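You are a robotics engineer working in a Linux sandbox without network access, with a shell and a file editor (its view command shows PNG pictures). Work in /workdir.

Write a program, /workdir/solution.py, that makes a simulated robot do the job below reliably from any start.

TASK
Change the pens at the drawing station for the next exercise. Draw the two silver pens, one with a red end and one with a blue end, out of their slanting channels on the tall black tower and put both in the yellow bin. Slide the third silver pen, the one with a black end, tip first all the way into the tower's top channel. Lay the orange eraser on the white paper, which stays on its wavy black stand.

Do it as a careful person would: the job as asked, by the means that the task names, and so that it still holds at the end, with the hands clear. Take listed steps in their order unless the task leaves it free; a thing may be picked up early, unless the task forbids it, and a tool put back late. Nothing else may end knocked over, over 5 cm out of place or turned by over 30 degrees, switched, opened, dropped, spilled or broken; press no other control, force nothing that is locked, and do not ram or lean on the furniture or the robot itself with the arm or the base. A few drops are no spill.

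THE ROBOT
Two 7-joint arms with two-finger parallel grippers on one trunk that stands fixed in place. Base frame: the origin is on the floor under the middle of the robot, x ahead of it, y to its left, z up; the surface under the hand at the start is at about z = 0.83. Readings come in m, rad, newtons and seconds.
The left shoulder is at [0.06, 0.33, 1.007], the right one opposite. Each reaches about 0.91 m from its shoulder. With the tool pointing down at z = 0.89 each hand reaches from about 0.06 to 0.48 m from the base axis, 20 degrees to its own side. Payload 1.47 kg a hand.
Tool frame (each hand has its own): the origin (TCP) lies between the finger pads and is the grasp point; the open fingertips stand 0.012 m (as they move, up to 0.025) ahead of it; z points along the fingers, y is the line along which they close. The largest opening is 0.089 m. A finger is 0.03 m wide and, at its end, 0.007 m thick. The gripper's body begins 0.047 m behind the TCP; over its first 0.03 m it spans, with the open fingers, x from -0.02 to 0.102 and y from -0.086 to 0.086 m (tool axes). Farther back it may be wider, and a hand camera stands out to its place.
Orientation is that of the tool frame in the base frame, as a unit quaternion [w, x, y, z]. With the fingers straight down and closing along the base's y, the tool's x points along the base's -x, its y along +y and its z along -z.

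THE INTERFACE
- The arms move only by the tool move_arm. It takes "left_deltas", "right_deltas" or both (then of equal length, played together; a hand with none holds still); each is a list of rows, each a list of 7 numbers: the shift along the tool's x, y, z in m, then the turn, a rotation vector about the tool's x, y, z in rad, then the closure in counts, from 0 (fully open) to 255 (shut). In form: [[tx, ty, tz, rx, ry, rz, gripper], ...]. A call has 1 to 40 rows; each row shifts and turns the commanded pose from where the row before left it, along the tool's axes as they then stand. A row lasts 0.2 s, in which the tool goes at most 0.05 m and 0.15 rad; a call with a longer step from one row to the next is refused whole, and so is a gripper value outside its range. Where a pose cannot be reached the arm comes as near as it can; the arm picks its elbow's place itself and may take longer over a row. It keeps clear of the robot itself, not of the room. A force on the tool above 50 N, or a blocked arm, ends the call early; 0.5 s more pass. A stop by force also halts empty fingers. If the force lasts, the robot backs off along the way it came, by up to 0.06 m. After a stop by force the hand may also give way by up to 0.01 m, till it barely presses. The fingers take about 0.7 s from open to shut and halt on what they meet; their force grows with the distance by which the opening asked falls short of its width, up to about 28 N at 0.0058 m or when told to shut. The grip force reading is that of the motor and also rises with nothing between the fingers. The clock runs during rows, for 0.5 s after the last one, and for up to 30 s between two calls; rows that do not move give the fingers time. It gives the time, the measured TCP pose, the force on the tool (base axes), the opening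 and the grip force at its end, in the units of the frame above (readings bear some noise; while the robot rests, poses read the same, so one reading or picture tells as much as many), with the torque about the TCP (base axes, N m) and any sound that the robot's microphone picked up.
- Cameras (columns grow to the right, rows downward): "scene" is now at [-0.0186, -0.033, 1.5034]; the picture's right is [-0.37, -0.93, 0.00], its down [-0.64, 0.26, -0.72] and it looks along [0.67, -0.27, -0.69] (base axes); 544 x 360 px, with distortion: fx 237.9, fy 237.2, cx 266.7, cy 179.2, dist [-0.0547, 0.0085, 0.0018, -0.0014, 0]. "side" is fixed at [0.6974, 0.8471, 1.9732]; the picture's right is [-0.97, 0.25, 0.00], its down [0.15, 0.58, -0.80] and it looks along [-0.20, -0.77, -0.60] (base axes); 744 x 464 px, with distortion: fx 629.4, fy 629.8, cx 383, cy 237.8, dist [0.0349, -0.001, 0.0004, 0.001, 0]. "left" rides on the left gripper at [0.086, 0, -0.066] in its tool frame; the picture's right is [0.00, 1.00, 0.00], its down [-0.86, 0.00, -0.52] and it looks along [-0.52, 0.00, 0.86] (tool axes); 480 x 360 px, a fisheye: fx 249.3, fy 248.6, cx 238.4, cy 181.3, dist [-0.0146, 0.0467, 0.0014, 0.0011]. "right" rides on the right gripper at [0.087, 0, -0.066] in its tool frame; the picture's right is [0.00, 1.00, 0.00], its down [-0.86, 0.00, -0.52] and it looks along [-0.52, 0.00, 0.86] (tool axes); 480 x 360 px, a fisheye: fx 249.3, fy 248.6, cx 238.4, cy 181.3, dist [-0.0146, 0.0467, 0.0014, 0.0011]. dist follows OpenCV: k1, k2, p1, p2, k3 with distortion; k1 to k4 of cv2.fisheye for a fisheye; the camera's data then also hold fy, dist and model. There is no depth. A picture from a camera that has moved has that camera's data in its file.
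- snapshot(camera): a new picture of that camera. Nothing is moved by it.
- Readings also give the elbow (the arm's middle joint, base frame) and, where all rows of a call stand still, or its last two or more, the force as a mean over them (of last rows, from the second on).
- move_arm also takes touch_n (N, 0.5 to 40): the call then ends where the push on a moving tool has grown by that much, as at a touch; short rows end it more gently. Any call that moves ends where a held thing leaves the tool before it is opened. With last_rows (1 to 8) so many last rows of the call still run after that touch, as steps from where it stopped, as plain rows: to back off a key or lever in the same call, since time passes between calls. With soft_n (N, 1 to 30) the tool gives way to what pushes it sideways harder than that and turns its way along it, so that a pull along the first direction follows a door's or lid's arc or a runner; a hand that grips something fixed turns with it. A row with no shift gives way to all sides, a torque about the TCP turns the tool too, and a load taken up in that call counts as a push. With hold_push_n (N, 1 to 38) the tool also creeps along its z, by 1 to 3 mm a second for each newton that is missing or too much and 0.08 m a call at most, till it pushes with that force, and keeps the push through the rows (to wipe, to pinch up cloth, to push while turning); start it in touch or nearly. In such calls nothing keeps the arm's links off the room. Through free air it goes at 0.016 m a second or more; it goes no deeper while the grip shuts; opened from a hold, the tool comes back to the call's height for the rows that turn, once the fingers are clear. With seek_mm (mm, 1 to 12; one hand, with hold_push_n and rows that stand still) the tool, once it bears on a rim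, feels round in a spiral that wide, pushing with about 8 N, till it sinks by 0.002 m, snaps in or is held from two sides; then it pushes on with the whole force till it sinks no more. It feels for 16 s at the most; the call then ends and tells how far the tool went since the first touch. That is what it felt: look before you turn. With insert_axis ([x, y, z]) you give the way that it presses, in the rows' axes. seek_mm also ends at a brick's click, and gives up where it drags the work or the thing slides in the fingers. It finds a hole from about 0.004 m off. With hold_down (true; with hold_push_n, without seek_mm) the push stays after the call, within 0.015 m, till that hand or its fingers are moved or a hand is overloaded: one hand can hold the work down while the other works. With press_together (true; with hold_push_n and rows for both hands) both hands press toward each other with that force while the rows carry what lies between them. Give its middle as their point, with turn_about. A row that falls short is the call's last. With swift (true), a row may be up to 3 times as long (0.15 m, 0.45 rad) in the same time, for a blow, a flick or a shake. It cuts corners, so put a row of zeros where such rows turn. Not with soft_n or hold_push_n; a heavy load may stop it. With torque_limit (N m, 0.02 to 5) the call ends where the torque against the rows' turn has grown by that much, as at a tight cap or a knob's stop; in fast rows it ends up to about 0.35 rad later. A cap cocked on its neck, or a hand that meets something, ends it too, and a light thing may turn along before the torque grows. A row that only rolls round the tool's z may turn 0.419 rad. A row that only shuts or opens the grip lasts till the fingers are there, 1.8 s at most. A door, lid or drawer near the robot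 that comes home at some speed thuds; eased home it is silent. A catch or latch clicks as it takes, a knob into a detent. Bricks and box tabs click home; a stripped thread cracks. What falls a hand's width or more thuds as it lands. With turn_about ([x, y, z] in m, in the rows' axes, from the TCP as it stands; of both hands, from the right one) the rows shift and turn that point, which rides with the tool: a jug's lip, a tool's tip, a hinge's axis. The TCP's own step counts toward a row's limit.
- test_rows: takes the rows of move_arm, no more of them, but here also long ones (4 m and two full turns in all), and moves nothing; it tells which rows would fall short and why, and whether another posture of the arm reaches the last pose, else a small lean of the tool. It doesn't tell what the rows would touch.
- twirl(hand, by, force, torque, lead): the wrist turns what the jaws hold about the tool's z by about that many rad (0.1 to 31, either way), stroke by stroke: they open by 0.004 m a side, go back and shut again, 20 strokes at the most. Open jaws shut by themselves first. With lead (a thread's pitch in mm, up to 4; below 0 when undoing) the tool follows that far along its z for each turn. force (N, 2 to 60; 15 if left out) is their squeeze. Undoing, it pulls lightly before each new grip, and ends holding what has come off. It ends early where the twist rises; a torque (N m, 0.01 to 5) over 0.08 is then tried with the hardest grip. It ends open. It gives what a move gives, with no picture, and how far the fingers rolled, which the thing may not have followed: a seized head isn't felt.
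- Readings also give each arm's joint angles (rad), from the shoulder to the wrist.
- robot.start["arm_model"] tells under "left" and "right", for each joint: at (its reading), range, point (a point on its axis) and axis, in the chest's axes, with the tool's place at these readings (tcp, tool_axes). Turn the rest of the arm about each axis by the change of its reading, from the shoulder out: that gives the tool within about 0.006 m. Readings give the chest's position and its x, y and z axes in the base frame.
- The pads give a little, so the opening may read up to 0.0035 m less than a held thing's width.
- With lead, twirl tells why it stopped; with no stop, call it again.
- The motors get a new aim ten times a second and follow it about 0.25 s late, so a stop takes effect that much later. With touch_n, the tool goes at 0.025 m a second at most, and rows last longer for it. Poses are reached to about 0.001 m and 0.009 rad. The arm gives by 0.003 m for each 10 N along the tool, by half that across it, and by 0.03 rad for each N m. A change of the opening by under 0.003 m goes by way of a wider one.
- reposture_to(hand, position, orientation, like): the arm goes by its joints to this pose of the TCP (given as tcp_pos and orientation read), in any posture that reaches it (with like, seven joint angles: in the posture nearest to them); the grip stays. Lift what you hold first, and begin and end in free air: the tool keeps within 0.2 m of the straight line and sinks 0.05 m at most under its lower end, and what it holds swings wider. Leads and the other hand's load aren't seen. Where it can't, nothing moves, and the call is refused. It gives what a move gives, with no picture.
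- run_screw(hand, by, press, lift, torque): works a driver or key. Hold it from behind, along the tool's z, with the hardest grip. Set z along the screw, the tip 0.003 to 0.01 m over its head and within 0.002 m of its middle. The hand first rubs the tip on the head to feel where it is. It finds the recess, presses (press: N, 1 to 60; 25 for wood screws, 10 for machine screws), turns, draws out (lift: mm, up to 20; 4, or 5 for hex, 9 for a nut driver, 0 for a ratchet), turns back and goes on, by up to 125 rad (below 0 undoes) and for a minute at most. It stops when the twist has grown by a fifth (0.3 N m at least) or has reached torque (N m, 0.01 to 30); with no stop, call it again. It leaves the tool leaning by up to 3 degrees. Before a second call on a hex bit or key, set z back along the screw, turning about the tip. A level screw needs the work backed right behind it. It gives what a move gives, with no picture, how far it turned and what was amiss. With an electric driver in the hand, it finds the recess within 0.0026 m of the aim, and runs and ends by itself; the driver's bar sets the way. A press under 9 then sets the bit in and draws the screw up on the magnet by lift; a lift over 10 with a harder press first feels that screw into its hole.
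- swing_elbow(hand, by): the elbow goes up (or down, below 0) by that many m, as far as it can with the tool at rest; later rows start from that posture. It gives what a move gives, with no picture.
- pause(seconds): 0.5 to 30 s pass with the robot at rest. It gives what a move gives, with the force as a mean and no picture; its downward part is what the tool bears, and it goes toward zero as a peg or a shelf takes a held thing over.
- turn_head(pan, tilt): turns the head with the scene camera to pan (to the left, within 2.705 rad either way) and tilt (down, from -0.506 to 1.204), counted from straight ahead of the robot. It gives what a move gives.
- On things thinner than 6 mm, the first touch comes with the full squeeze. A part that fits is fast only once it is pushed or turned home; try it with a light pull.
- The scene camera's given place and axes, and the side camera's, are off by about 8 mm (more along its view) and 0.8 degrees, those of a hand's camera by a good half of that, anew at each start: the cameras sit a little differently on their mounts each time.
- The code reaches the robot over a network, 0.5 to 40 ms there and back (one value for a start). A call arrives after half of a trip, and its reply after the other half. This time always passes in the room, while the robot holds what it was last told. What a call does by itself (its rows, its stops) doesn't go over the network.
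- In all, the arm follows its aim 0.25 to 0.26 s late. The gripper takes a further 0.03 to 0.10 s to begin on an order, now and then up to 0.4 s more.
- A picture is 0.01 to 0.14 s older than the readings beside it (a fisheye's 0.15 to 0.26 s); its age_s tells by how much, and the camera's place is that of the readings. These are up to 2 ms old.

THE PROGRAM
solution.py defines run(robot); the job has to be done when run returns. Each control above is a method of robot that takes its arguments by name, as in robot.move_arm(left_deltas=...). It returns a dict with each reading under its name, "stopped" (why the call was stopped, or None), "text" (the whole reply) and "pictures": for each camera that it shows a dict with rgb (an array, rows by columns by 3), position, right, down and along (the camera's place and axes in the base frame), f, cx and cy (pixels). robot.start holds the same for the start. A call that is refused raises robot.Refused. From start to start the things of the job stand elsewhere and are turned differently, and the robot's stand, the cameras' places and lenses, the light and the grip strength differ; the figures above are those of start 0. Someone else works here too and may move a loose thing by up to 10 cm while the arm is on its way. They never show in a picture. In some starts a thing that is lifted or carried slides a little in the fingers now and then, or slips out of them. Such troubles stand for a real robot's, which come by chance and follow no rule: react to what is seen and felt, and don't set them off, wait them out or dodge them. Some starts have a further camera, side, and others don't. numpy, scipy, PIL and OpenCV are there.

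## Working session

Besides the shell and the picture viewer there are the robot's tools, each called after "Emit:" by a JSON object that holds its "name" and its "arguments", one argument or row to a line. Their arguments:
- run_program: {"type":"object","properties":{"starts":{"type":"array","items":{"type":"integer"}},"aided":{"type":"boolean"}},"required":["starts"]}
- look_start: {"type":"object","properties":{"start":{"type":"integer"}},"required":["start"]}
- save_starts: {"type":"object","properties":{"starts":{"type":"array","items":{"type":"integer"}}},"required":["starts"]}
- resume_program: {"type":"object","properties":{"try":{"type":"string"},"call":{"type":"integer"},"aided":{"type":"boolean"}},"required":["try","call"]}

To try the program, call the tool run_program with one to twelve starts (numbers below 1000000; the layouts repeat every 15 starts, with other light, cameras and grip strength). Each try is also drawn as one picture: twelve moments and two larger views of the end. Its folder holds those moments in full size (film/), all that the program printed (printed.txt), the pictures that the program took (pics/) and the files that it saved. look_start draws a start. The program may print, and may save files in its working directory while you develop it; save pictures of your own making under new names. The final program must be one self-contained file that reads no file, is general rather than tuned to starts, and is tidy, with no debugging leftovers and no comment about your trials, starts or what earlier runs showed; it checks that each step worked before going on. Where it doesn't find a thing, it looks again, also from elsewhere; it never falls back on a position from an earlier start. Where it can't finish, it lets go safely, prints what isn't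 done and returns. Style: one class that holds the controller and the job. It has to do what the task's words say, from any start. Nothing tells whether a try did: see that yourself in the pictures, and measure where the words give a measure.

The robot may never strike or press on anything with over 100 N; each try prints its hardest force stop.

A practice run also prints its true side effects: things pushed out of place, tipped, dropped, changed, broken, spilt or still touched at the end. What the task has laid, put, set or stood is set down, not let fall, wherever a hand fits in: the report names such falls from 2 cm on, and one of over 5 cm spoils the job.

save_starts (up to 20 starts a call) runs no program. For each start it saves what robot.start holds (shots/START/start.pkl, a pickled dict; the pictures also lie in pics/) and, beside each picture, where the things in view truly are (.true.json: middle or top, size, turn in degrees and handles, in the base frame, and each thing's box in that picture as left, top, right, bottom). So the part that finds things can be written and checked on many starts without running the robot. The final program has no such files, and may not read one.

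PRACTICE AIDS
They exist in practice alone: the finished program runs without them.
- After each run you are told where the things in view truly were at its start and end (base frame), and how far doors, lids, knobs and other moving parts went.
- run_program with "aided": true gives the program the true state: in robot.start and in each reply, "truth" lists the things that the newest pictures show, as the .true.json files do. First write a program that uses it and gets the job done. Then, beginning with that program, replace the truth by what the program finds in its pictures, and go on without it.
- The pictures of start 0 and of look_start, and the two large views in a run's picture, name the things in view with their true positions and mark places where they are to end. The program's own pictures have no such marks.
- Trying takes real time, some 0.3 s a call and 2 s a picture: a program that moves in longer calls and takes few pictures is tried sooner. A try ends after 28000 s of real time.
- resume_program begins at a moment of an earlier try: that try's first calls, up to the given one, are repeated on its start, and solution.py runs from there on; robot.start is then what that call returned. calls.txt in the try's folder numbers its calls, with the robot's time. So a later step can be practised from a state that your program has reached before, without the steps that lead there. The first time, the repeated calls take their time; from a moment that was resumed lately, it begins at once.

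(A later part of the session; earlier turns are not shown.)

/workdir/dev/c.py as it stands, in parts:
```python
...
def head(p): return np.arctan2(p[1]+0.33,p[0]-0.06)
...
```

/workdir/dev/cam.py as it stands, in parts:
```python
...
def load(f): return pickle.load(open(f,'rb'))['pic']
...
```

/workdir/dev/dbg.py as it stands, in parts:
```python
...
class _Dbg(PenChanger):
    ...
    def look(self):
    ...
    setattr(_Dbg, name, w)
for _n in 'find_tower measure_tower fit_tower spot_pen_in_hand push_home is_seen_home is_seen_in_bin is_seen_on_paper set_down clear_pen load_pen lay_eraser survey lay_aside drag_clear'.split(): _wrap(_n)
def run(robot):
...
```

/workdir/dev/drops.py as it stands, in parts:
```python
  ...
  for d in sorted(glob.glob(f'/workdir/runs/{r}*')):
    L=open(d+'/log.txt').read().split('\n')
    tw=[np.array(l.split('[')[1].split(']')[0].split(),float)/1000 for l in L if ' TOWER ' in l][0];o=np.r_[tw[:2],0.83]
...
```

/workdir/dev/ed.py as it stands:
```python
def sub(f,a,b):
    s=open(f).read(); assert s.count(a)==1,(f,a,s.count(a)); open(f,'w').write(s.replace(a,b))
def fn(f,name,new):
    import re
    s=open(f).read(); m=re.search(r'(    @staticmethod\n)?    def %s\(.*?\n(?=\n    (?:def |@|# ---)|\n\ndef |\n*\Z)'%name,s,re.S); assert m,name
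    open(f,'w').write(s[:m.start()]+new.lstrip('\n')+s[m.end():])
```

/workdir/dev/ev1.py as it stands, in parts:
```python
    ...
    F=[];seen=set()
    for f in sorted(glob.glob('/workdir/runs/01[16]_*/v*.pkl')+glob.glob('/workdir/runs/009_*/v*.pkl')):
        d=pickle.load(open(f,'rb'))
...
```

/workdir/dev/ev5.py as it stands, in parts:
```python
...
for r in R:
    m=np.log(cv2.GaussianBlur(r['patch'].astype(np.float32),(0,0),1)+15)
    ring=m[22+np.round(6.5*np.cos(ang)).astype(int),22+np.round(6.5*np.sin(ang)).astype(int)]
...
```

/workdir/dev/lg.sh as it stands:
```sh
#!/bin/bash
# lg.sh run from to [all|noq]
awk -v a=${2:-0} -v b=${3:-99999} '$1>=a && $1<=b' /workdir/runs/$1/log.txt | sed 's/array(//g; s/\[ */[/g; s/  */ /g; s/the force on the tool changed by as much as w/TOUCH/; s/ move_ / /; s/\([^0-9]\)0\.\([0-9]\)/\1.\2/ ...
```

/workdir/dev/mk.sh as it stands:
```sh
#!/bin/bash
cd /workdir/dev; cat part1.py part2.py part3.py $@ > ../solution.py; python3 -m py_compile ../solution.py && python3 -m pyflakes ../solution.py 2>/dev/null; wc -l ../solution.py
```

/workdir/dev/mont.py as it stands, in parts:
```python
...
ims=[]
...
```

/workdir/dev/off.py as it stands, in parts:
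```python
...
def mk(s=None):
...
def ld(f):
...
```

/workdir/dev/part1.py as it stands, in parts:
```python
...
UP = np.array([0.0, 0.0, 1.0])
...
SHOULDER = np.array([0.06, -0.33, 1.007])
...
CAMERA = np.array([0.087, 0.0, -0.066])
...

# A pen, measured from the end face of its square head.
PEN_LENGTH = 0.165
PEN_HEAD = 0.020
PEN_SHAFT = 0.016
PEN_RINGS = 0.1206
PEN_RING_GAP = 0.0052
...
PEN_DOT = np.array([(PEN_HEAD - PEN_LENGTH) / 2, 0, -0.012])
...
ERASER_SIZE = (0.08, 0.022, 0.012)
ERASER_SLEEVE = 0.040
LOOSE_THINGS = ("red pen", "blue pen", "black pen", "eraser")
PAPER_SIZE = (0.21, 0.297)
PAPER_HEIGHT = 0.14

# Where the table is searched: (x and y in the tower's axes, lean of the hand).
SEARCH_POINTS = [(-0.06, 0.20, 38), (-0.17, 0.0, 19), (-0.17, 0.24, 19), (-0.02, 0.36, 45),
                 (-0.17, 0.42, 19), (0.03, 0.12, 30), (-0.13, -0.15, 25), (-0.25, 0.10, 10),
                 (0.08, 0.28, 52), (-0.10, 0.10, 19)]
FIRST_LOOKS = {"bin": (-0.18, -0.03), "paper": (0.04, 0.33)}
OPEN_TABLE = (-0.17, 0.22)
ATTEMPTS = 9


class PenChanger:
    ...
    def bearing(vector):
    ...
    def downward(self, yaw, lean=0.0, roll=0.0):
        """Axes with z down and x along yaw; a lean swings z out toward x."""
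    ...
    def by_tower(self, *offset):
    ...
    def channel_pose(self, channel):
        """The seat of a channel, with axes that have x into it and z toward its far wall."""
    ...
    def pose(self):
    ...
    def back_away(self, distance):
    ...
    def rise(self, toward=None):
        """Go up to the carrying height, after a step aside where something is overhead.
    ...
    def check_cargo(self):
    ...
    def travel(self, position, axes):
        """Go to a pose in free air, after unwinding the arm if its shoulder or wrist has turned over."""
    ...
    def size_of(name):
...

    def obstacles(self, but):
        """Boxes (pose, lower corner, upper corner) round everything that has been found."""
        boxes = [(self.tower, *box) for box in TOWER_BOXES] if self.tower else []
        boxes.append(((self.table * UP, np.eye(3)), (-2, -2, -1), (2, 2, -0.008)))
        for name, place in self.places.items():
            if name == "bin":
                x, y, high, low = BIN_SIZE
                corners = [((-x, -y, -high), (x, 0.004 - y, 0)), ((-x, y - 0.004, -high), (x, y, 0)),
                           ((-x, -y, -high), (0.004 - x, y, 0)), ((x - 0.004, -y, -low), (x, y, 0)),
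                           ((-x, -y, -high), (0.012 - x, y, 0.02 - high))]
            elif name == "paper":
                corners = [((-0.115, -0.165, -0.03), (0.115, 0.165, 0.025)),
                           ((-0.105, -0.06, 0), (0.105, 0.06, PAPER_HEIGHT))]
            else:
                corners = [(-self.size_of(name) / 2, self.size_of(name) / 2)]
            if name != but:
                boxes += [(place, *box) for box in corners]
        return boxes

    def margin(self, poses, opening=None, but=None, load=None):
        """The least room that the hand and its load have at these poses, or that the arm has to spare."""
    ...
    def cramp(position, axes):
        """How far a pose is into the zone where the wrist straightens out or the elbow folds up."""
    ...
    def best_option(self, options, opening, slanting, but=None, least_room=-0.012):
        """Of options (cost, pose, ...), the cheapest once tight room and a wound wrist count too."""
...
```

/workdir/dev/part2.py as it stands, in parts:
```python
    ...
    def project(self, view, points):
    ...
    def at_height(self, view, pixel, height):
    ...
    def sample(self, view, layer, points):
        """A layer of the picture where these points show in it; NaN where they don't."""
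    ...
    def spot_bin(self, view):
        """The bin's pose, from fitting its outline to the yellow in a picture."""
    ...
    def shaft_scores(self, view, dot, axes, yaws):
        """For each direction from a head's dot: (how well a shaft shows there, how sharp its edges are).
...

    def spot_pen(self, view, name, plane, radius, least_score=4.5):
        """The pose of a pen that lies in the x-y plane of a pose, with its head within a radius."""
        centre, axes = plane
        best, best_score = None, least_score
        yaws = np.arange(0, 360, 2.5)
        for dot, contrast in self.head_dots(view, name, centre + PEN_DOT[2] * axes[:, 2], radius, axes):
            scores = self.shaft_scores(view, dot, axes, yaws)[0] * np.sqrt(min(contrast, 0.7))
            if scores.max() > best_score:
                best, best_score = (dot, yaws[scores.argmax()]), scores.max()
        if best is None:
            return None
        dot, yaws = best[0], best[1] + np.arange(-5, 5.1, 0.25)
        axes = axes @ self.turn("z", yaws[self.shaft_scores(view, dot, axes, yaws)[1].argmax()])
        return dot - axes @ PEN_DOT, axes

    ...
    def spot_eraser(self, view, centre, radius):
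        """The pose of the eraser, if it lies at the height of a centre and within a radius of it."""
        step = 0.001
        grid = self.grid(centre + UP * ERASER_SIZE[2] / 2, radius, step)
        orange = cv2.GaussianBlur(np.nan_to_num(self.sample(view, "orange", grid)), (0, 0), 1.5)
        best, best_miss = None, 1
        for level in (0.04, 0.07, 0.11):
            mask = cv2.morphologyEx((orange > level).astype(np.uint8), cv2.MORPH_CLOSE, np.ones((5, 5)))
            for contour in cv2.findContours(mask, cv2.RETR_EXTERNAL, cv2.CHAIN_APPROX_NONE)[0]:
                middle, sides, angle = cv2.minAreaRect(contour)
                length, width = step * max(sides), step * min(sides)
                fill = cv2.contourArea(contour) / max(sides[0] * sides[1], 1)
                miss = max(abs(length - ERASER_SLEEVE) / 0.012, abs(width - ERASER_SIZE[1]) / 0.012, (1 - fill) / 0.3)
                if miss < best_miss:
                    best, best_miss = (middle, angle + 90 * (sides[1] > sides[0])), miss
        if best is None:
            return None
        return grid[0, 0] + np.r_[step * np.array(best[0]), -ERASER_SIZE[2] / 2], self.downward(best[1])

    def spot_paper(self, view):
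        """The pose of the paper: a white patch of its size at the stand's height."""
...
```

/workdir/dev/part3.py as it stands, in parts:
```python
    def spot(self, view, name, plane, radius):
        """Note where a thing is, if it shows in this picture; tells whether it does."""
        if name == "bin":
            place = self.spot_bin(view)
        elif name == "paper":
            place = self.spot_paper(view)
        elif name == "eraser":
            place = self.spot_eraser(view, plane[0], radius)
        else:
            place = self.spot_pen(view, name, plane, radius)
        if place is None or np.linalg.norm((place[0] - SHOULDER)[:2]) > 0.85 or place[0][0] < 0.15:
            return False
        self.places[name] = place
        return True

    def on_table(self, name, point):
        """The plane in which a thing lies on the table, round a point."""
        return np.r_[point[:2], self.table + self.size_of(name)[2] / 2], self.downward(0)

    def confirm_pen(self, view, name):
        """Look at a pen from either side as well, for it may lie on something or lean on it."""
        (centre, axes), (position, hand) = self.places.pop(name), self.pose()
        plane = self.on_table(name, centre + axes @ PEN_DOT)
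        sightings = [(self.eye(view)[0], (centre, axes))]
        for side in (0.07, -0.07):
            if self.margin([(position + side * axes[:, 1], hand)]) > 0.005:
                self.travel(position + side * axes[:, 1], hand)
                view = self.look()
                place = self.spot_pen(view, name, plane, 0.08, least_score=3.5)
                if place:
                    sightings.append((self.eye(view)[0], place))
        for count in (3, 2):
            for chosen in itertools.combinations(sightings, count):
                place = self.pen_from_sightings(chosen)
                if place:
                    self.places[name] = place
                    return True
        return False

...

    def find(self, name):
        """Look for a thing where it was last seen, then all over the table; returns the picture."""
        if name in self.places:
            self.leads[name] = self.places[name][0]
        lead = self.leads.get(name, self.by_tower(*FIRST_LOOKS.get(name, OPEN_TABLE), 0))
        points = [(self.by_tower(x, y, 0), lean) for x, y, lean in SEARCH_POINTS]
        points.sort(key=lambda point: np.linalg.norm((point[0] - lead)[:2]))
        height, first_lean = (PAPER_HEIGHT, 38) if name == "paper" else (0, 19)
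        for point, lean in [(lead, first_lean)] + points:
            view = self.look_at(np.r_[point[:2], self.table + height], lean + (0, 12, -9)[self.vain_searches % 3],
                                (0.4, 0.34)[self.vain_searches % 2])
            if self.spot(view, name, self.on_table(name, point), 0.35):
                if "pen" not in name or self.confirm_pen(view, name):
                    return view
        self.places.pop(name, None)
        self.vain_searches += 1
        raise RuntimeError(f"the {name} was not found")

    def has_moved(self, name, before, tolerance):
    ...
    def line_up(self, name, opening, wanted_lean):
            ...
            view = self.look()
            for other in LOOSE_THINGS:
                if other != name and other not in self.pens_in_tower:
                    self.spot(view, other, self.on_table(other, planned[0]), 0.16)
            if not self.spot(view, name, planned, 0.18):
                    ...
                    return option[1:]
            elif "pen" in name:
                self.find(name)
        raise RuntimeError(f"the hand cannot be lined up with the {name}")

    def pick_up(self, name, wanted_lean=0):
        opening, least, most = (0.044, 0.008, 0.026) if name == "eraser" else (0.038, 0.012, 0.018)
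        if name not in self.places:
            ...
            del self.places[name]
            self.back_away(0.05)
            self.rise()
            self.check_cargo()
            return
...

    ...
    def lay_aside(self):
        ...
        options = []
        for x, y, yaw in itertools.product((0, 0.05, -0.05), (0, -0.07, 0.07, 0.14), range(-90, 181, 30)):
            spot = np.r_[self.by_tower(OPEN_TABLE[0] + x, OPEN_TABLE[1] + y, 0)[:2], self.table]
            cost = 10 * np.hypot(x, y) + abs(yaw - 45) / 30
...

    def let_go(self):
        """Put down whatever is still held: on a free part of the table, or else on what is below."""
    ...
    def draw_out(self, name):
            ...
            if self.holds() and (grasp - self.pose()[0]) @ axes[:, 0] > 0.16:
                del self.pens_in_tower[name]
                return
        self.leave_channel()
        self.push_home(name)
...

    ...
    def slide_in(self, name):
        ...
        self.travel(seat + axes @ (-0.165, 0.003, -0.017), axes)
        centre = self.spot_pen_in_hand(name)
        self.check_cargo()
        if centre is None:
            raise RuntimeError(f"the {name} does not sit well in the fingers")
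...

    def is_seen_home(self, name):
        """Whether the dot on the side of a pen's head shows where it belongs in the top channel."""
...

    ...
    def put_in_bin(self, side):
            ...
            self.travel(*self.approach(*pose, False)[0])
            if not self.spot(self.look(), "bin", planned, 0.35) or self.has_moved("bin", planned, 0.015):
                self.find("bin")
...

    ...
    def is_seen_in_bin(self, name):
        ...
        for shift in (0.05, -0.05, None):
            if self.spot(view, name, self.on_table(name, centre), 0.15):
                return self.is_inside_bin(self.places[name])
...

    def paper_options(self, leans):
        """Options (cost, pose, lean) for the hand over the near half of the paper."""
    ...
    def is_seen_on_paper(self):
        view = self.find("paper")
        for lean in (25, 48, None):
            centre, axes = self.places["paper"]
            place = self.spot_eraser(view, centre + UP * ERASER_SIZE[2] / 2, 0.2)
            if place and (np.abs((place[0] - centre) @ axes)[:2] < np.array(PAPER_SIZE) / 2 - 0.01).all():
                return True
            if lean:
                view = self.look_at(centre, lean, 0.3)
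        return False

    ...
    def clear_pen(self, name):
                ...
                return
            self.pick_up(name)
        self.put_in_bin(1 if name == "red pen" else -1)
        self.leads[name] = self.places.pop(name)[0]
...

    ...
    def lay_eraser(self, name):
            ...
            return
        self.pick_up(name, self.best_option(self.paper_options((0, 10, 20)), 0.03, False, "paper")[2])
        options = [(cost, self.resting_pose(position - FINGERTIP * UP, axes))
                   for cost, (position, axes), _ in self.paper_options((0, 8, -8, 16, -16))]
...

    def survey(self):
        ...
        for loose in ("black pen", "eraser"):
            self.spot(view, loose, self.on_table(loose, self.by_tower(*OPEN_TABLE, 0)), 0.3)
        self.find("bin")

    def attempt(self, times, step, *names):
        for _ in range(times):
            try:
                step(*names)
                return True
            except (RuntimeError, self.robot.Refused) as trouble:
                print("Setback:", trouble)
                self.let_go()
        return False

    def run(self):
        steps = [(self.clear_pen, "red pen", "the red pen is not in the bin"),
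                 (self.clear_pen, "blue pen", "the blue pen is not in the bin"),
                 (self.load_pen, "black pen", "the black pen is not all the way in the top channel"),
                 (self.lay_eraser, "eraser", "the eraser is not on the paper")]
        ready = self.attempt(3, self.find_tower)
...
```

```bash
cd /workdir/dev; python3 - <<'E'
from ed import *
fn('part2.py','head_dots','''
    def head_dots(self, view, name, centre, radius, axes=np.eye(3)):
        """(place, contrast) of what looks like the dot on a pen's head, in a plane round a centre.

        A dot is darker than a ring round it on all sides, and is tinted against all of that ring.
        """
        grid = self.grid(centre, radius, 0.001, axes)
        middle = np.log(cv2.GaussianBlur(np.dstack([self.sample(view, layer, grid) for layer in "rgb"]),
                                         (0, 0), 1) + 15)
        ring = np.array([np.roll(middle, (round(6.5 * np.cos(angle)), round(6.5 * np.sin(angle))), (0, 1))
                         for angle in np.arange(8) * np.pi / 4])
        red, green, blue = np.moveaxis(np.nan_to_num(middle - ring), 3, 0)
        darkness = -green.mean(axis=0)
        contrast = darkness - 3 * green.std(axis=0)
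        if name == "black pen":
            fits = ((green.max(axis=0) < -0.27) & ((red - green).mean(axis=0) < 0.06)
                    & ((blue - red).mean(axis=0) < 0.015) & (middle[..., 1] + darkness > np.log(80)))
        else:
            tints = red - green - 0.08 if name == "red pen" else blue - red - 0.04
            tint = tints.mean(axis=0) - tints.std(axis=0)
            fits = (green.max(axis=0) < -0.17) & (tint > 0)
            contrast = np.minimum(contrast + 2.5 * tint, 2 * darkness)
        peaks = np.argwhere(fits & (contrast == ndimage.maximum_filter(contrast, 9)) & (contrast > 0.1))
        dots = []
        for row, column in sorted(peaks, key=lambda peak: -contrast[tuple(peak)])[:20]:
            window = np.s_[max(row - 4, 0):row + 5, max(column - 4, 0):column + 5]
            weights = np.maximum(darkness[window] - darkness[row, column] / 2, 0)
            dots.append((np.tensordot(weights, grid[window]) / weights.sum(), contrast[row, column]))
        return dots
''')
E
cat > ev7.py <<'E'
from off import *
import glob,collections,re
from multiprocessing import Pool
def job(f):
    v,T,d=ld(f)
    if d['tower'] is None or d['cargo'] or not d['places']: return []
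    P=mk();P.mount=d['mount'];P.table=d['table'];P.tower=d['tower']
    eye,ax=P.eye(v);out=[]
    if ax[2,2]>-0.6: return []
    for k in ('red','blue','black'):
        if k not in T: continue
        t=np.array(T[k]['centre']);px=P.project(v,t)
        if not(0.82<t[2]<0.95 and 60<px[0]<420 and 40<px[1]<220): continue
        r=P.spot_pen(v,k+' pen',P.on_table('pen',t),0.11,2.5);sc=e=0
        if r:
            dot=r[0]+r[1]@PEN_DOT;con=max([c_ for p,c_ in P.head_dots(v,k+' pen',dot,0.015)]+[0]);sc=P.shaft_scores(v,dot,r[1],np.arange(-5,6,2.5))[0].max()*min(con,.7)**.5
            e=np.linalg.norm(eye+(t-eye)*(r[0][2]-eye[2])/(t[2]-eye[2])-r[0])
        out.append((f.split('/')[3],k,tuple((t-P.tower[0]*[1,1,0]-[0,0,.83]).round(2)),T[k]['tilt'],f[-7:-4],sc,e,r and round(P.bearing(r[1][:,0]))))
    return out
if __name__=='__main__':
    F=sorted(set(r['f'] for r in pickle.load(open('ev1.pkl','rb'))))
    with Pool(2) as p: R=sum(p.map(job,F,4),[])
    pickle.dump(R,open('ev7.pkl','wb'))
    by=collections.defaultdict(list)
    for r in R: by[r[:4]].append(r[4:])
    for k,S in by.items():
        ok=[s for s in S if s[1]>4.5 and s[2]<0.02];bad=[s for s in S if s[1]>4.5 and s[2]>=0.02]
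        if len(ok)<0.75*len(S) and len(S)>2 or bad: print(k[0][1:],k[1],np.array(k[2]),k[3],'n',len(S),'ok',len(ok),'bad',len(bad),'miss',[f'{s[0]}:{s[1]:.1f}' for s in S if s not in ok][:4])
    print(len(by),np.mean([r[5]>4.5 and r[6]<.02 for r in R]))
E
time OMP_NUM_THREADS=1 OPENBLAS_NUM_THREADS=1 python3 ev7.py
```

```text
11_start0 blue [-0.24 -0.1   0.01] 89 n 5 ok 3 bad 0 miss ['016:0.0', '018:0.0']
11_start3 black [-0.2   0.25  0.01] 89 n 4 ok 2 bad 2 miss ['007:16.0', '009:12.8']
11_start9 black [-0.23  0.15  0.04] 59 n 11 ok 7 bad 0 miss ['018:0.0', '020:0.0', '022:0.0', '024:0.0']
16_start1 red [-0.2  -0.04  0.01] 89 n 77 ok 45 bad 11 miss ['020:2.9', '053:4.5', '054:4.3', '057:3.6']
16_start1 blue [-0.22 -0.07  0.01] 89 n 46 ok 29 bad 3 miss ['055:5.4', '062:4.1', '063:0.0', '070:0.0']
16_start1 black [-0.2  -0.03  0.02] 77 n 47 ok 8 bad 16 miss ['054:0.0', '056:7.1', '057:6.6', '058:0.0']
16_start4 blue [-0.22  0.01  0.01] 89 n 47 ok 26 bad 3 miss ['013:0.0', '020:0.0', '021:0.0', '022:4.1']
16_start4 blue [-0.19  0.01  0.01] 89 n 3 ok 0 bad 1 miss ['093:0.0', '094:10.3', '095:0.0']
16_start4 blue [-0.21 -0.    0.01] 89 n 3 ok 1 bad 0 miss ['096:0.0', '098:0.0']
16_start4 blue [-0.18 -0.    0.01] 89 n 10 ok 5 bad 0 miss ['100:0.0', '105:0.0', '106:0.0', '107:0.0']
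16_start6 red [-0.21 -0.07  0.01] 89 n 127 ok 106 bad 4 miss ['023:3.6', '024:4.2', '025:0.0', '028:0.0']
16_start6 blue [-0.33  0.03  0.01] 88 n 61 ok 38 bad 4 miss ['039:0.0', '040:0.0', '041:0.0', '042:0.0']
16_start7 red [-0.21 -0.12  0.01] 89 n 31 ok 30 bad 1 miss ['024:8.7']
16_start8 red [-0.13 -0.06  0.05] 60 n 7 ok 6 bad 1 miss ['012:15.7']
16_start8 red [-0.21 -0.02  0.01] 89 n 10 ok 5 bad 0 miss ['055:0.0', '056:0.0', '060:0.0', '061:0.0']
16_start8 blue [-0.13  0.02  0.01] 89 n 13 ok 2 bad 0 miss ['054:0.0', '055:0.0', '056:0.0', '059:0.0']
71 0.7809621289662231
real	1m50.743s
user	3m10.699s
sys	0m25.558s
```

```bash
cd /workdir/dev; cat > ev8.py <<'E'
from off import *
import glob,re
for run in sorted(glob.glob('/workdir/runs/01[16]_*')+glob.glob('/workdir/runs/009_*')):
  for n,who in re.findall(r'LOOK v(\d+) (is_seen_home|spot_pen_in_hand)',open(run+'/log.txt').read()):
    v,T,d=ld(f'{run}/v{n}.pkl');P=mk();P.mount=d['mount'];P.table=d['table'];P.tower=d['tower'];P.state=d['read'];P.cargo=d['cargo']
    if who=='is_seen_home':
        seat,axes=P.channel_pose('top');dot=seat+axes@(0.01,0,-0.01)
        o={k:[(((p-dot)@axes*1000).round()[:2],round(c,2)) for p,c in P.head_dots(v,k+' pen',dot,0.02,axes)] for k in ('red','blue','black')}
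    else:
        pos,axes=P.pose();c=P.cargo['pose'][0];dot=pos+axes@(c+[-0.0725,0,-0.01])
        o={k:[(((p-dot)@axes*1000).round()[:2],round(c,2)) for p,c in P.head_dots(v,k+' pen',dot,0.025,axes)] for k in ('red','blue','black')}
    print(run[-10:],n,who[-7:],str({k:x for k,x in o.items() if x}).replace('array','').replace('np.float32','').replace('np.float64',''))
E
python3 ev8.py
```

```text
009_start0 102 in_hand {'black': [(([-6., -1.]), (0.73))]}
009_start0 103 en_home {'black': [(([ 1., -2.]), (0.83))]}
11_start11 014 in_hand {'black': [(([-3., -0.]), (0.75))]}
11_start11 015 en_home {'black': [(([ 1., -3.]), (0.85))]}
011_start2 014 in_hand {'black': [(([-1., -1.]), (0.75))]}
011_start2 015 en_home {'black': [(([ 3., -1.]), (0.7))]}
011_start3 016 in_hand {'black': [(([-4., -1.]), (0.76))]}
011_start3 017 en_home {}
011_start5 014 in_hand {'black': [(([-2., -1.]), (0.75))]}
011_start5 015 en_home {'black': [(([ 1., -3.]), (0.76))]}
16_start12 144 in_hand {'black': [(([-1., -0.]), (0.75))]}
16_start12 145 en_home {'red': [(([-12., -12.]), (0.31))], 'black': [(([ 1., -2.]), (0.87))]}
016_start4 124 in_hand {'blue': [(([-5.,  1.]), (1.07))]}
016_start4 125 en_home {'blue': [(([1., 4.]), (0.93))]}
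016_start4 126 en_home {'blue': [(([2., 4.]), (0.87))]}
016_start4 127 en_home {'blue': [(([1., 4.]), (0.95))]}
016_start4 128 en_home {'blue': [(([1., 4.]), (0.88))]}
016_start4 129 en_home {'blue': [(([2., 4.]), (0.9))]}
016_start4 130 en_home {'blue': [(([1., 4.]), (0.93))]}
016_start8 058 in_hand {}
016_start8 068 in_hand {'black': [(([-4., -1.]), (0.74))]}
016_start8 069 en_home {'black': [(([ 1., -2.]), (0.85))]}
```

```bash
cd /workdir/dev; python3 - <<'E'
from off import *
for f in ('011_start3/v017','011_start2/v015','016_start12/v145','016_start4/v125'):
    v,T,d=ld(f'/workdir/runs/{f}.pkl');P=mk();P.mount=d['mount'];P.table=d['table'];P.tower=d['tower']
    seat,axes=P.channel_pose('top');dot=seat+axes@(0.011,-0.002+0.006*('start4' in f),-0.01)
    pts=np.array([dot]+[dot+axes@(0.0065*np.cos(a),0.0065*np.sin(a),0) for a in np.arange(8)*np.pi/4])
    print(f,np.array([P.sample(v,l,pts) for l in 'rgb']).round())
E
python3 mont.py /tmp/m.png 1 1 2 ../runs/011_start3/v017.pkl ../runs/016_start8/v058.pkl
```

```text
011_start3/v017 [[205. 222. 198. 215. 191.  76. 194.  95. 221.]
 [201. 223. 201. 216. 184.  72. 187.  90. 218.]
 [210. 236. 221. 227. 185.  68. 191.  86. 227.]]
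011_start2/v015 [[ 59. 155. 162. 160. 157. 111. 152. 158. 158.]
 [ 57. 153. 159. 158. 156. 115. 155. 159. 158.]
 [ 57. 156. 164. 162. 160. 119. 159. 165. 162.]]
016_start12/v145 [[ 46. 136. 143. 140. 145. 141. 145. 151. 144.]
 [ 44. 139. 147. 143. 148. 146. 150. 154. 149.]
 [ 44. 139. 147. 145. 152. 148. 152. 157. 151.]]
016_start4/v125 [[ 59. 127. 119. 125. 131. 130. 139. 144. 150.]
 [ 73. 124. 115. 121. 128. 127. 135. 140. 144.]
 [130. 121. 113. 117. 125. 125. 132. 137. 141.]]
```

View /tmp/m.png

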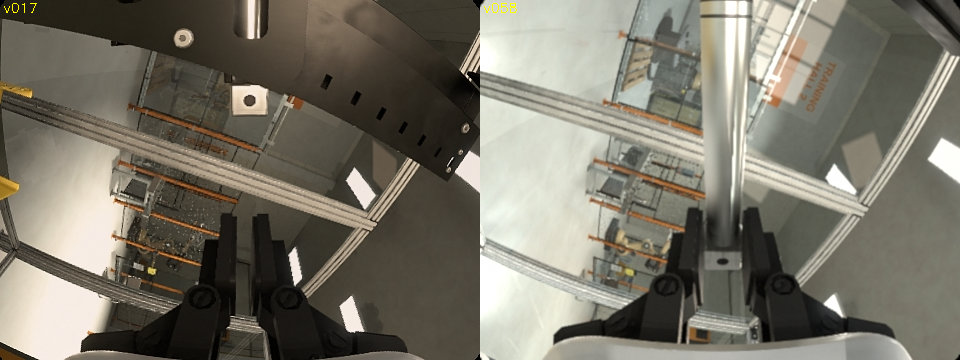

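```bash
cd /workdir/dev; sed -i 's/((red - green).mean(axis=0) < 0.06)/((red - green).mean(axis=0) < 0.08)/' part2.py; python3 ev8.py | grep start3; python3 - <<'E'
from off import *
v,T,d=ld(f'/workdir/runs/011_start3/v017.pkl');P=mk();P.mount=d['mount'];P.table=d['table'];P.tower=d['tower']
seat,axes=P.channel_pose('top')
for dy in (0.002,0.003,0.004):
    dot=seat+axes@(0.011,dy,-0.01)
    pts=np.array([dot]+[dot+axes@(0.0065*np.cos(a),0.0065*np.sin(a),0) for a in np.arange(8)*np.pi/4])
    c=np.log(np.array([P.sample(v,l,pts) for l in 'rgb'])+15);D=c[:,0]-c[:,1:].mean(1);print(np.exp(c[:,0])-15,D[0]-D[1],D[2]-D[0])
E
./lg.sh 016_start1 700 800 | cut -c1-140 | head -30
```

```text
011_start3 016 in_hand {'black': [(([-4., -1.]), (0.76))]}
011_start3 017 en_home {'black': [(([2., 1.]), (0.7))]}
[71.724 66.457 63.228] 0.043369293 -0.104367256
[70.502 62.304 56.953] 0.08950424 -0.18364334
[171.141 170.382 176.788] -0.0063843727 0.013667583
703.2 pick_up>line_up>drag_clear [.618 -.251 .864] F [1.2, -.9, .6] w .0 stopped in row 1 (right hand): the force on t 
715.8 LOOK v094 find 
715.8 SPOT eraser ([.589, -.304, .836]), 135) ([.581, -.297, .836], 135.0, 0)
715.8 RET drag_clear None
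715.8 PLAN eraser 1.98 [.589 -.304 .856] z [0. 0. -1.] yaw 135 room .0105
724.6 LOOK v095 line_up 
724.6 SPOT red pen False ([.398, -.454, .843], 8.0, 89)
724.6 SPOT blue pen False ([.384, -.484, .843], -160.0, 89)
724.6 SPOT black pen False ([.403, -.44, .853], -81.0, 77)
724.6 SPOT eraser ([.588, -.305, .836]), 135) ([.581, -.297, .836], 135.0, 0)
724.6 PLAN eraser 1.98 [.588 -.305 .856] z [0. 0. -1.] yaw 135 room .0105
735.1 PLAN paper 1.0 [.646 -.078 .996] z [.128 .055 -.99 ] yaw 23 room .0714
737.3 FAIL forced drop eraser
738.4 FAIL lay_eraser the eraser slipped out of the fingers
743.5 LOOK v096 find 
743.5 SPOT paper ([.679, -.062, .97 ]), 4) ([.663, -.06, .969], None, None)
746.6 LOOK v097 is_seen_on_paper 
749.6 LOOK v098 is_seen_on_paper 
749.6 RET is_seen_on_paper False
749.6 PLAN paper 1.25 [.647 -.076 .994] z [.159 .069 -.985] yaw 23 room .0798
752.3 LOOK v099 find 
752.3 SPOT eraser ([.294, -.519, .836]), 180) ([.607, -.218, .999], 93.0, 0)
752.3 PLAN none
752.3 PLAN eraser 37.36 [.307 -.52 .867] z [-.296 .171 -.94 ] yaw 60 room -.0031
765.7 pick_up>line_up>drag_clear [.311 -.524 .883] F [-.1, .6, 1.5] w .0 stopped in row 3 (right hand): the force on t 
773.6 LOOK v100 find 
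773.6 SPOT eraser False ([.607, -.218, .999], 93.0, 0)
777.1 LOOK v101 find 
777.1 SPOT eraser False ([.607, -.218, .999], 93.0, 0)
780.4 LOOK v102 find 
```

```bash
cd /workdir/dev; cat > ev9.py <<'E'
from off import *
import glob,collections,re
from multiprocessing import Pool
def job(f):
    v,T,d=ld(f)
    if d['tower'] is None or d['cargo'] or not d['places']: return []
    P=mk();P.mount=d['mount'];P.table=d['table'];P.tower=d['tower']
    eye,ax=P.eye(v);out=[]
    if ax[2,2]>-0.6: return []
    for h in (0.006,0.146):
        c=P.at_height(v,(240,150),P.table+h);r=P.spot_eraser(v,c,0.3)
        t=np.array(T['eraser']['centre']) if 'eraser' in T else None
        vis=t is not None and abs(t[2]-P.table-h)<0.04 and (lambda px:30<px[0]<450 and 25<px[1]<210)(P.project(v,t))
        if r is None:
            if vis: out.append((f,h,'miss',t-P.tower[0],None,None))
            continue
        rel=r[0]-P.tower[0]
        if not(-.40<rel[0]<.35 and -.25<rel[1]<.58): continue
        e=9 if t is None else np.linalg.norm(eye+(t-eye)*(r[0][2]-eye[2])/(t[2]-eye[2])-r[0])
        g=P.grid(r[0]+[0,0,.006],0.008,0.002);rgb=np.array([np.nanmean(P.sample(v,l,g)) for l in ('r','g','b','orange')])
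        out.append((f,h,'ok' if e<0.025 and abs(t[2]-P.table-h)<0.04 else 'height' if e<0.025 else 'false',rel,rgb,P.project(v,r[0])))
    return out
if __name__=='__main__':
    F=sorted(set(r['f'] for r in pickle.load(open('ev1.pkl','rb'))))
    with Pool(2) as p: R=sum(p.map(job,F,4),[])
    pickle.dump(R,open('ev9.pkl','wb'))
    print(collections.Counter((r[1],r[2]) for r in R))
    for k in ('ok','false'):
        X=np.array([r[4] for r in R if r[2]==k]);print(k,np.percentile(np.c_[X,np.log((X[:,0]+15)/(X[:,1]+15))],[0,2,10,50,90,98,100],axis=0).T)
    print(collections.Counter((r[0].split('/')[3],r[1],tuple(r[3].round(2)[:2].tolist())) for r in R if r[2]=='miss'))
E
time OMP_NUM_THREADS=1 OPENBLAS_NUM_THREADS=1 python3 ev9.py
```

```text
Counter({(0.006, 'ok'): 395, (0.146, 'height'): 285, (0.006, 'miss'): 41, (0.146, 'ok'): 24, (0.146, 'false'): 12, (0.146, 'miss'): 11, (0.006, 'false'): 5, (0.006, 'height'): 1})
ok [[ 95.725 151.818 164.157 187.066 218.236 232.039 243.821]
 [ 55.305  76.996  84.738  99.965 130.357 154.231 174.54 ]
 [ 25.975  29.649  35.626  50.997  86.694 123.202 144.028]
 [  0.112   0.149   0.201   0.267   0.29    0.299   0.303]
 [  0.254   0.324   0.439   0.564   0.61    0.627   0.636]]
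false [[ 72.202  74.851  90.644 120.975 156.428 164.997 165.261]
 [ 50.509  53.167  64.391  86.202 114.797 123.705 127.218]
 [ 10.918  11.298  13.065  38.162  54.562  61.88   63.833]
 [  0.039   0.041   0.045   0.074   0.104   0.179   0.209]
 [  0.206   0.212   0.23    0.271   0.323   0.426   0.47 ]]
Counter({('016_start6', 0.006, (-0.26, 0.38)): 14, ('016_start1', 0.146, (0.01, 0.2)): 11, ('016_start8', 0.006, (-0.12, 0.4)): 9, ('011_start9', 0.006, (-0.27, 0.36)): 5, ('011_start2', 0.006, (-0.09, 0.36)): 3, ('016_start4', 0.006, (-0.28, 0.36)): 3, ('009_start0', 0.006, (-0.27, 0.37)): 2, ('011_start3', 0.006, (-0.21, 0.39)): 2, ('009_start0', 0.006, (-0.15, 0.37)): 1, ('011_start0', 0.006, (-0.27, 0.37)): 1, ('016_start1', 0.006, (0.02, 0.17)): 1})
real	1m42.591s
user	2m56.977s
sys	0m23.088s
```

```bash
cd /workdir/dev; python3 - <<'E'
from ed import *
f='part1.py'
sub(f,'''# Where the table is searched: (x and y in the tower's axes, lean of the hand).
SEARCH_POINTS = [(-0.06, 0.20, 38), (-0.17, 0.0, 19), (-0.17, 0.24, 19), (-0.02, 0.36, 45),
                 (-0.17, 0.42, 19), (0.03, 0.12, 30), (-0.13, -0.15, 25), (-0.25, 0.10, 10),
                 (0.08, 0.28, 52), (-0.10, 0.10, 19)]
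FIRST_LOOKS = {"bin": (-0.18, -0.03), "paper": (0.04, 0.33)}
OPEN_TABLE = (-0.17, 0.22)
ATTEMPTS = 9
''','''# The station's table, by x and y in the tower's axes. A search point also has the slant of the look.
STATION = ((-0.40, -0.27), (0.35, 0.58))
SEARCH_POINTS = [(-0.06, 0.20, 19), (-0.17, 0.0, 0), (-0.17, 0.24, 0), (-0.02, 0.36, 26),
                 (-0.17, 0.42, 0), (0.03, 0.12, 11), (-0.13, -0.15, 6), (-0.28, 0.08, -9),
                 (0.08, 0.28, 33), (0.08, -0.12, 10)]
FIRST_LOOKS = {"bin": (-0.18, -0.03), "paper": (0.04, 0.33)}
OPEN_TABLE = (-0.17, 0.22)
MID_TABLE = (-0.10, 0.13)

ATTEMPTS = 9
SEARCHES = 4
''')
sub(f,'''            elif name == "paper":
                corners = [((-0.115, -0.165, -0.03), (0.115, 0.165, 0.025)),
                           ((-0.105, -0.06, 0), (0.105, 0.06, PAPER_HEIGHT))]
''','''            elif name == "paper":
                corners = [((-0.105, -0.06, 0.025), (0.105, 0.06, PAPER_HEIGHT))]
                if not (but in self.places and self.is_on_stand(self.places[but][0])):
                    corners.append(((-0.115, -0.165, -0.03), (0.115, 0.165, 0.025)))
''')
sub(f,'''    def obstacles(self, but):''','''    def is_on_stand(self, point):
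        centre, axes = self.places.get("paper", (np.inf, np.eye(3)))
        return (np.abs((point - centre) @ axes) < (0.14, 0.185, 0.06)).all()

    def obstacles(self, but):''')
sub(f,'''        centre, axes = self.places.get("paper", (np.inf, np.eye(3)))
        return''','''        if "paper" not in self.places:
            return False
        centre, axes = self.places["paper"]
        return''')
f='part2.py'
fn(f,'pen_from_sightings','''
    def triangulate(self, name, sightings):
        """A thing's pose in space, from pairs (the camera's place, the pose that the thing seems to have)."""
        mark = -ERASER_SIZE[2] / 2 * UP if name == "eraser" else PEN_DOT
        eyes = np.array([eye for eye, _ in sightings])
        rays = np.array([centre + axes @ mark for _, (centre, axes) in sightings]) - eyes
        rays /= np.linalg.norm(rays, axis=1, keepdims=True)
        across = np.eye(3) - rays[:, :, None] * rays[:, None]
        point = np.linalg.solve(across.sum(axis=0), np.einsum("nij,nj->i", across, eyes))
        seeming = np.array([axes[:, 0] for _, (_, axes) in sightings])
        along = seeming[0]
        if name != "eraser":
            along = np.linalg.svd(np.cross(rays, seeming))[2][-1]
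            along *= np.sign(along @ seeming[0])
            if (seeming @ seeming[0]).min() < 0.7:
                return None
        slope = np.degrees(np.arcsin(along[2]))
        lift = point[2] + mark[2] - self.size_of(name)[2] / 2 - self.table
        rests = lift > -0.012 and -0.025 < lift + min(0, 0.15 * along[2]) < 0.05
        miss = np.linalg.norm(np.einsum("nij,nj->ni", across, point - eyes), axis=1).max()
        if miss > 0.004 or not (rests or self.is_on_stand(point)):
            return None
        if abs(slope) < 6 and lift < 0.012:
            slope, point = 0, point - lift * UP
        axes = self.downward(self.bearing(along), slope)
        return point - axes @ mark, axes
''')
sub(f,'''                if miss < best_miss:
                    best, best_miss = (middle, angle + 90 * (sides[1] > sides[0])), miss
''','''                if miss < best_miss and np.percentile(cv2.getRectSubPix(orange, (13, 13), middle), 75) > 0.11:
                    best, best_miss = (middle, angle + 90 * (sides[1] > sides[0])), miss
''')
sub(f,'''def spot_pen(self, view, name, plane, radius, least_score=4.5):''','''def spot_pen(self, view, name, plane, radius):''')
sub(f,'''        best, best_score = None, least_score
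''','''        best, best_score = None, 4
''')
fn(f,'spot_pen_in_hand','''
    def spot_pen_in_hand(self):
        """(name, middle in the tool's axes) of a pen held by its shaft, from its rings and its dot."""
        view, (position, axes) = self.look(), self.pose()
        eye = (self.eye(view)[0] - position) @ axes
        name, depth, step = self.cargo["name"], self.cargo["pose"][0][2], 0.0002
        x, y = np.meshgrid(np.arange(0.05, 0.115, step), np.linspace(-0.004, 0.004, 9), indexing="ij")
        top = np.stack([x, y, np.full_like(x, depth - PEN_SHAFT / 2)], axis=-1)
        grey = np.log(self.sample(view, "grey", position + top @ axes.T) + 15)
        lines = np.minimum(np.roll(grey, 9, axis=0), np.roll(grey, -9, axis=0)) - grey
        gap = round(PEN_RING_GAP / 2 / step)
        pairs = np.nan_to_num(np.minimum(np.roll(lines, gap, axis=0), np.roll(lines, -gap, axis=0))).mean(axis=1)
        if pairs.max() < 0.15:
            return name, None
        end = top[pairs.argmax(), 4, 0] - PEN_RINGS
        expected = np.array([end + PEN_HEAD / 2, 0, depth - PEN_HEAD / 2])
        dots = [(contrast, pen, (dot - position) @ axes) for pen in PENS
                for dot, contrast in self.head_dots(view, pen, position + axes @ expected, 0.025, axes)
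                if abs((dot - position) @ axes[:, 1]) < 0.005 and contrast > 0.3]
        if dots:
            _, name, dot = max(dots, key=lambda dot: dot[0])
            depth = eye[2] + (dot - eye)[2] * (expected - eye)[0] / (dot - eye)[0] + PEN_HEAD / 2
        return name, np.array([end + PEN_LENGTH / 2, 0, depth])
''')
sub('part1.py','''LOOSE_THINGS = ("red pen", "blue pen", "black pen", "eraser")
''','')
sub('part1.py','''# A pen, measured from the end face of its square head.
''','''# A pen, measured from the end face of its square head.
PENS = ("red pen", "blue pen", "black pen")
''')
f='part3.py'
fn(f,'spot','''
    def spot(self, view, name, plane, radius):
        """Note where a thing is, if it shows in this picture within the station; tells whether it does."""
        if name == "bin":
            place = self.spot_bin(view)
        elif name == "paper":
            place = self.spot_paper(view)
        elif name == "eraser":
            place = self.spot_eraser(view, plane[0], radius)
        else:
            place = self.spot_pen(view, name, plane, radius)
        if place is None:
            return False
        offset = ((place[0] - self.tower[0]) @ self.tower[1])[:2]
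        if (offset != np.clip(offset, *STATION)).any():
            return False
        self.places[name] = place
        return True
''')
fn(f,'on_table','''
    def level_plane(self, name, point, height=0.0):
        """The plane in which a thing lies at a height over the table, round a point."""
        return np.r_[point[:2], self.table + height + self.size_of(name)[2] / 2], self.downward(0)
''')
fn(f,'confirm_pen','''
    def confirm(self, view, name):
        """Look at a loose thing from either side as well, for it may lie on something or lean on it."""
        place, (position, hand) = self.places.pop(name), self.pose()
        sightings = [(self.eye(view)[0], place)]
        for side in (0.07, -0.07):
            pose = position + side * place[1][:, 1], hand
            if self.margin([pose]) > 0.005:
                self.travel(*pose)
                view = self.look()
                if self.spot(view, name, (place[0], self.downward(0)), 0.13):
                    sightings.append((self.eye(view)[0], self.places.pop(name)))
        for count in (3, 2):
            for chosen in itertools.combinations(sightings, count):
                place = self.triangulate(name, chosen)
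                if place:
                    self.places[name] = place
                    return True
        return False

    def spot_loose(self, view, name, point):
        """Whether a loose thing shows on the table round a point or on the stand, also from either side."""
        if self.spot(view, name, self.level_plane(name, point), 0.35):
            return self.confirm(view, name)
        if "paper" in self.places:
            if self.spot(view, name, self.level_plane(name, self.places["paper"][0], PAPER_HEIGHT), 0.2):
                if self.is_on_stand(self.places[name][0]):
                    return self.confirm(view, name)
                del self.places[name]
        return False
''')
fn(f,'look_at','''
    def look_at(self, target, slant=0, distance=0.4):
        """A picture of a target along a line that slants outward, or as near to that as there is room for."""
        yaw = self.bearing(target - SHOULDER) / 2
        poses = []
        for more, farther, lead in itertools.product(range(0, 40, 8), (0, 0.06), (19, 12, 5)):
            eye = target - (distance + farther) * self.downward(yaw, slant + more)[:, 2]
            axes = self.downward(yaw, slant + more + lead)
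            poses.append((eye - axes @ CAMERA, axes))
        self.travel(*max(poses, key=lambda pose: min(self.margin([pose]), 0.02) - 0.3 * self.cramp(*pose)))
        return self.look()
''')
fn(f,'find','''
    def find(self, name):
        """Look for a thing where it was last seen, then all over the table; returns the picture."""
        if name in self.places:
            self.leads[name] = self.places[name][0]
        lead = self.leads.get(name, self.by_tower(*FIRST_LOOKS.get(name, OPEN_TABLE), 0))
        points = [(self.by_tower(x, y, 0), slant) for x, y, slant in SEARCH_POINTS]
        points.sort(key=lambda point: np.linalg.norm((point[0] - lead)[:2]))
        height, first_slant = (PAPER_HEIGHT, 19) if name == "paper" else (0, 0)
        for point, slant in [(lead, first_slant)] + points:
            view = self.look_at(np.r_[point[:2], self.table + height],
                                slant + (0, 12, -9)[self.vain_searches % 3], (0.4, 0.34)[self.vain_searches % 2])
            if self.spot(view, name) if name in FIRST_LOOKS else self.spot_loose(view, name, point):
                return view
        self.places.pop(name, None)
        self.vain_searches += 1
        raise RuntimeError(f"the {name} was not found")
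''')
sub(f,'def spot(self, view, name, plane, radius):','def spot(self, view, name, plane=None, radius=None):')
sub(f,'''        if name == "eraser":
            turned = min(turned, 180 - turned)''','''        if name not in PENS:
            turned = min(turned, 180 - turned)''')
sub(f,'''            for other in LOOSE_THINGS:
                if other != name and other not in self.pens_in_tower:
                    self.spot(view, other, self.on_table(other, planned[0]), 0.16)''','''            for other in (*PENS, "eraser"):
                if other != name and other not in self.pens_in_tower:
                    self.spot(view, other, self.level_plane(other, planned[0]), 0.16)''')
sub(f,'''            elif "pen" in name:
                self.find(name)''','''            elif name in PENS or self.is_on_stand(planned[0]):
                self.find(name)''')
sub(f,'''    def pick_up(self, name, wanted_lean=0):
''','''    def pick_up(self, name, toward, wanted_lean=0):
        """Grip a thing that lies and bring it up to the carrying height, on its way toward a point."""
''')
sub(f,'''            self.back_away(0.05)
            self.rise()
            self.check_cargo()''','''            self.back_away(0.03)
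            self.check_cargo()
            self.rise(toward)
            self.check_cargo()''')
sub(f,'''        for x, y, yaw in itertools.product((0, 0.05, -0.05), (0, -0.07, 0.07, 0.14), range(-90, 181, 30)):
            spot = np.r_[self.by_tower(OPEN_TABLE[0] + x, OPEN_TABLE[1] + y, 0)[:2], self.table]''','''        for x, y, yaw in itertools.product((0, -0.04, -0.08), (0, 0.06, 0.12, 0.2), range(-90, 181, 30)):
            spot = np.r_[self.by_tower(MID_TABLE[0] + x, MID_TABLE[1] + y, 0)[:2], self.table]''')
sub(f,'''        centre = self.spot_pen_in_hand(name)
        self.check_cargo()
''','''        held, centre = self.spot_pen_in_hand()
        self.check_cargo()
        if held != name:
            self.cargo["name"] = held
            self.put_in_bin(0)
            raise RuntimeError(f"the {held} was taken for the {name}")
''')
sub(f,'''            del self.pens_in_tower[name]
        home =''','''            del self.pens_in_tower[name]
            self.leads[name] = seat - 0.1 * axes[:, 0]
        home =''')
sub(f,'''if not self.spot(self.look(), "bin", planned, 0.35) or''','''if not self.spot(self.look(), "bin") or''')
sub(f,'''self.spot(view, name, self.on_table(name, centre), 0.15)''','''self.spot(view, name, self.level_plane(name, centre), 0.15)''')
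sub(f,'''        for lean in (25, 48, None):''','''        for slant in (6, 29, None):''')
sub(f,'''np.array(PAPER_SIZE) / 2 - 0.01).all():''','''np.array(PAPER_SIZE) / 2 - 0.03).all():''')
sub(f,'''            if lean:
                view = self.look_at(centre, lean, 0.3)''','''            if slant:
                view = self.look_at(centre, slant, 0.3)''')
sub(f,'''            self.pick_up(name)
        self.put_in_bin''','''            self.pick_up(name, self.by_tower(*MID_TABLE, 0))
        self.put_in_bin''')
sub(f,'''                self.pick_up(name)
                centre, held''','''                self.pick_up(name, self.by_tower(*MID_TABLE, 0))
                centre, held''')
sub(f,'''        self.pick_up(name, self.best_option(self.paper_options((0, 10, 20)), 0.03, False, "paper")[2])
''','''        lean = self.best_option(self.paper_options((0, 10, 20)), 0.03, False, "paper")[2]
        self.pick_up(name, self.places["paper"][0], lean)
''')
sub(f,'''self.on_table(loose, self.by_tower(*OPEN_TABLE, 0))''','''self.level_plane(loose, self.by_tower(*OPEN_TABLE, 0))''')
fn(f,'attempt','''
    def attempt(self, times, step, *names):
        """Try a step till it works; gives up sooner on a thing that is nowhere to be found."""
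        self.vain_searches = 0
        for _ in range(times):
            try:
                step(*names)
                return True
            except (RuntimeError, self.robot.Refused) as trouble:
                print("Setback:", trouble)
                self.let_go()
            if self.vain_searches >= SEARCHES:
                break
        return False
''')
sub('dbg.py','''    def confirm_pen(self, view, name):
        ok = super().confirm_pen(view, name)''','''    def confirm(self, view, name):
        ok = super().confirm(view, name)''')
sub('dbg.py','lay_aside drag_clear','lay_aside drag_clear unwind')
E
grep -n "on_table\|LOOSE_THINGS\|CAMERA_SIGHT\|confirm_pen" part*.py; ./mk.sh dbg.py; sed -i 's/P.on_table/P.level_plane/; s/0.11,2.5)/0.11)/' ev7.py; OMP_NUM_THREADS=1 OPENBLAS_NUM_THREADS=1 python3 ev9.py | head -1
```

```text
1323 ../solution.py
Counter({(0.006, 'ok'): 395, (0.146, 'height'): 289, (0.006, 'miss'): 42, (0.146, 'ok'): 24, (0.146, 'miss'): 11, (0.146, 'false'): 2, (0.006, 'height'): 1, (0.006, 'false'): 1})
```

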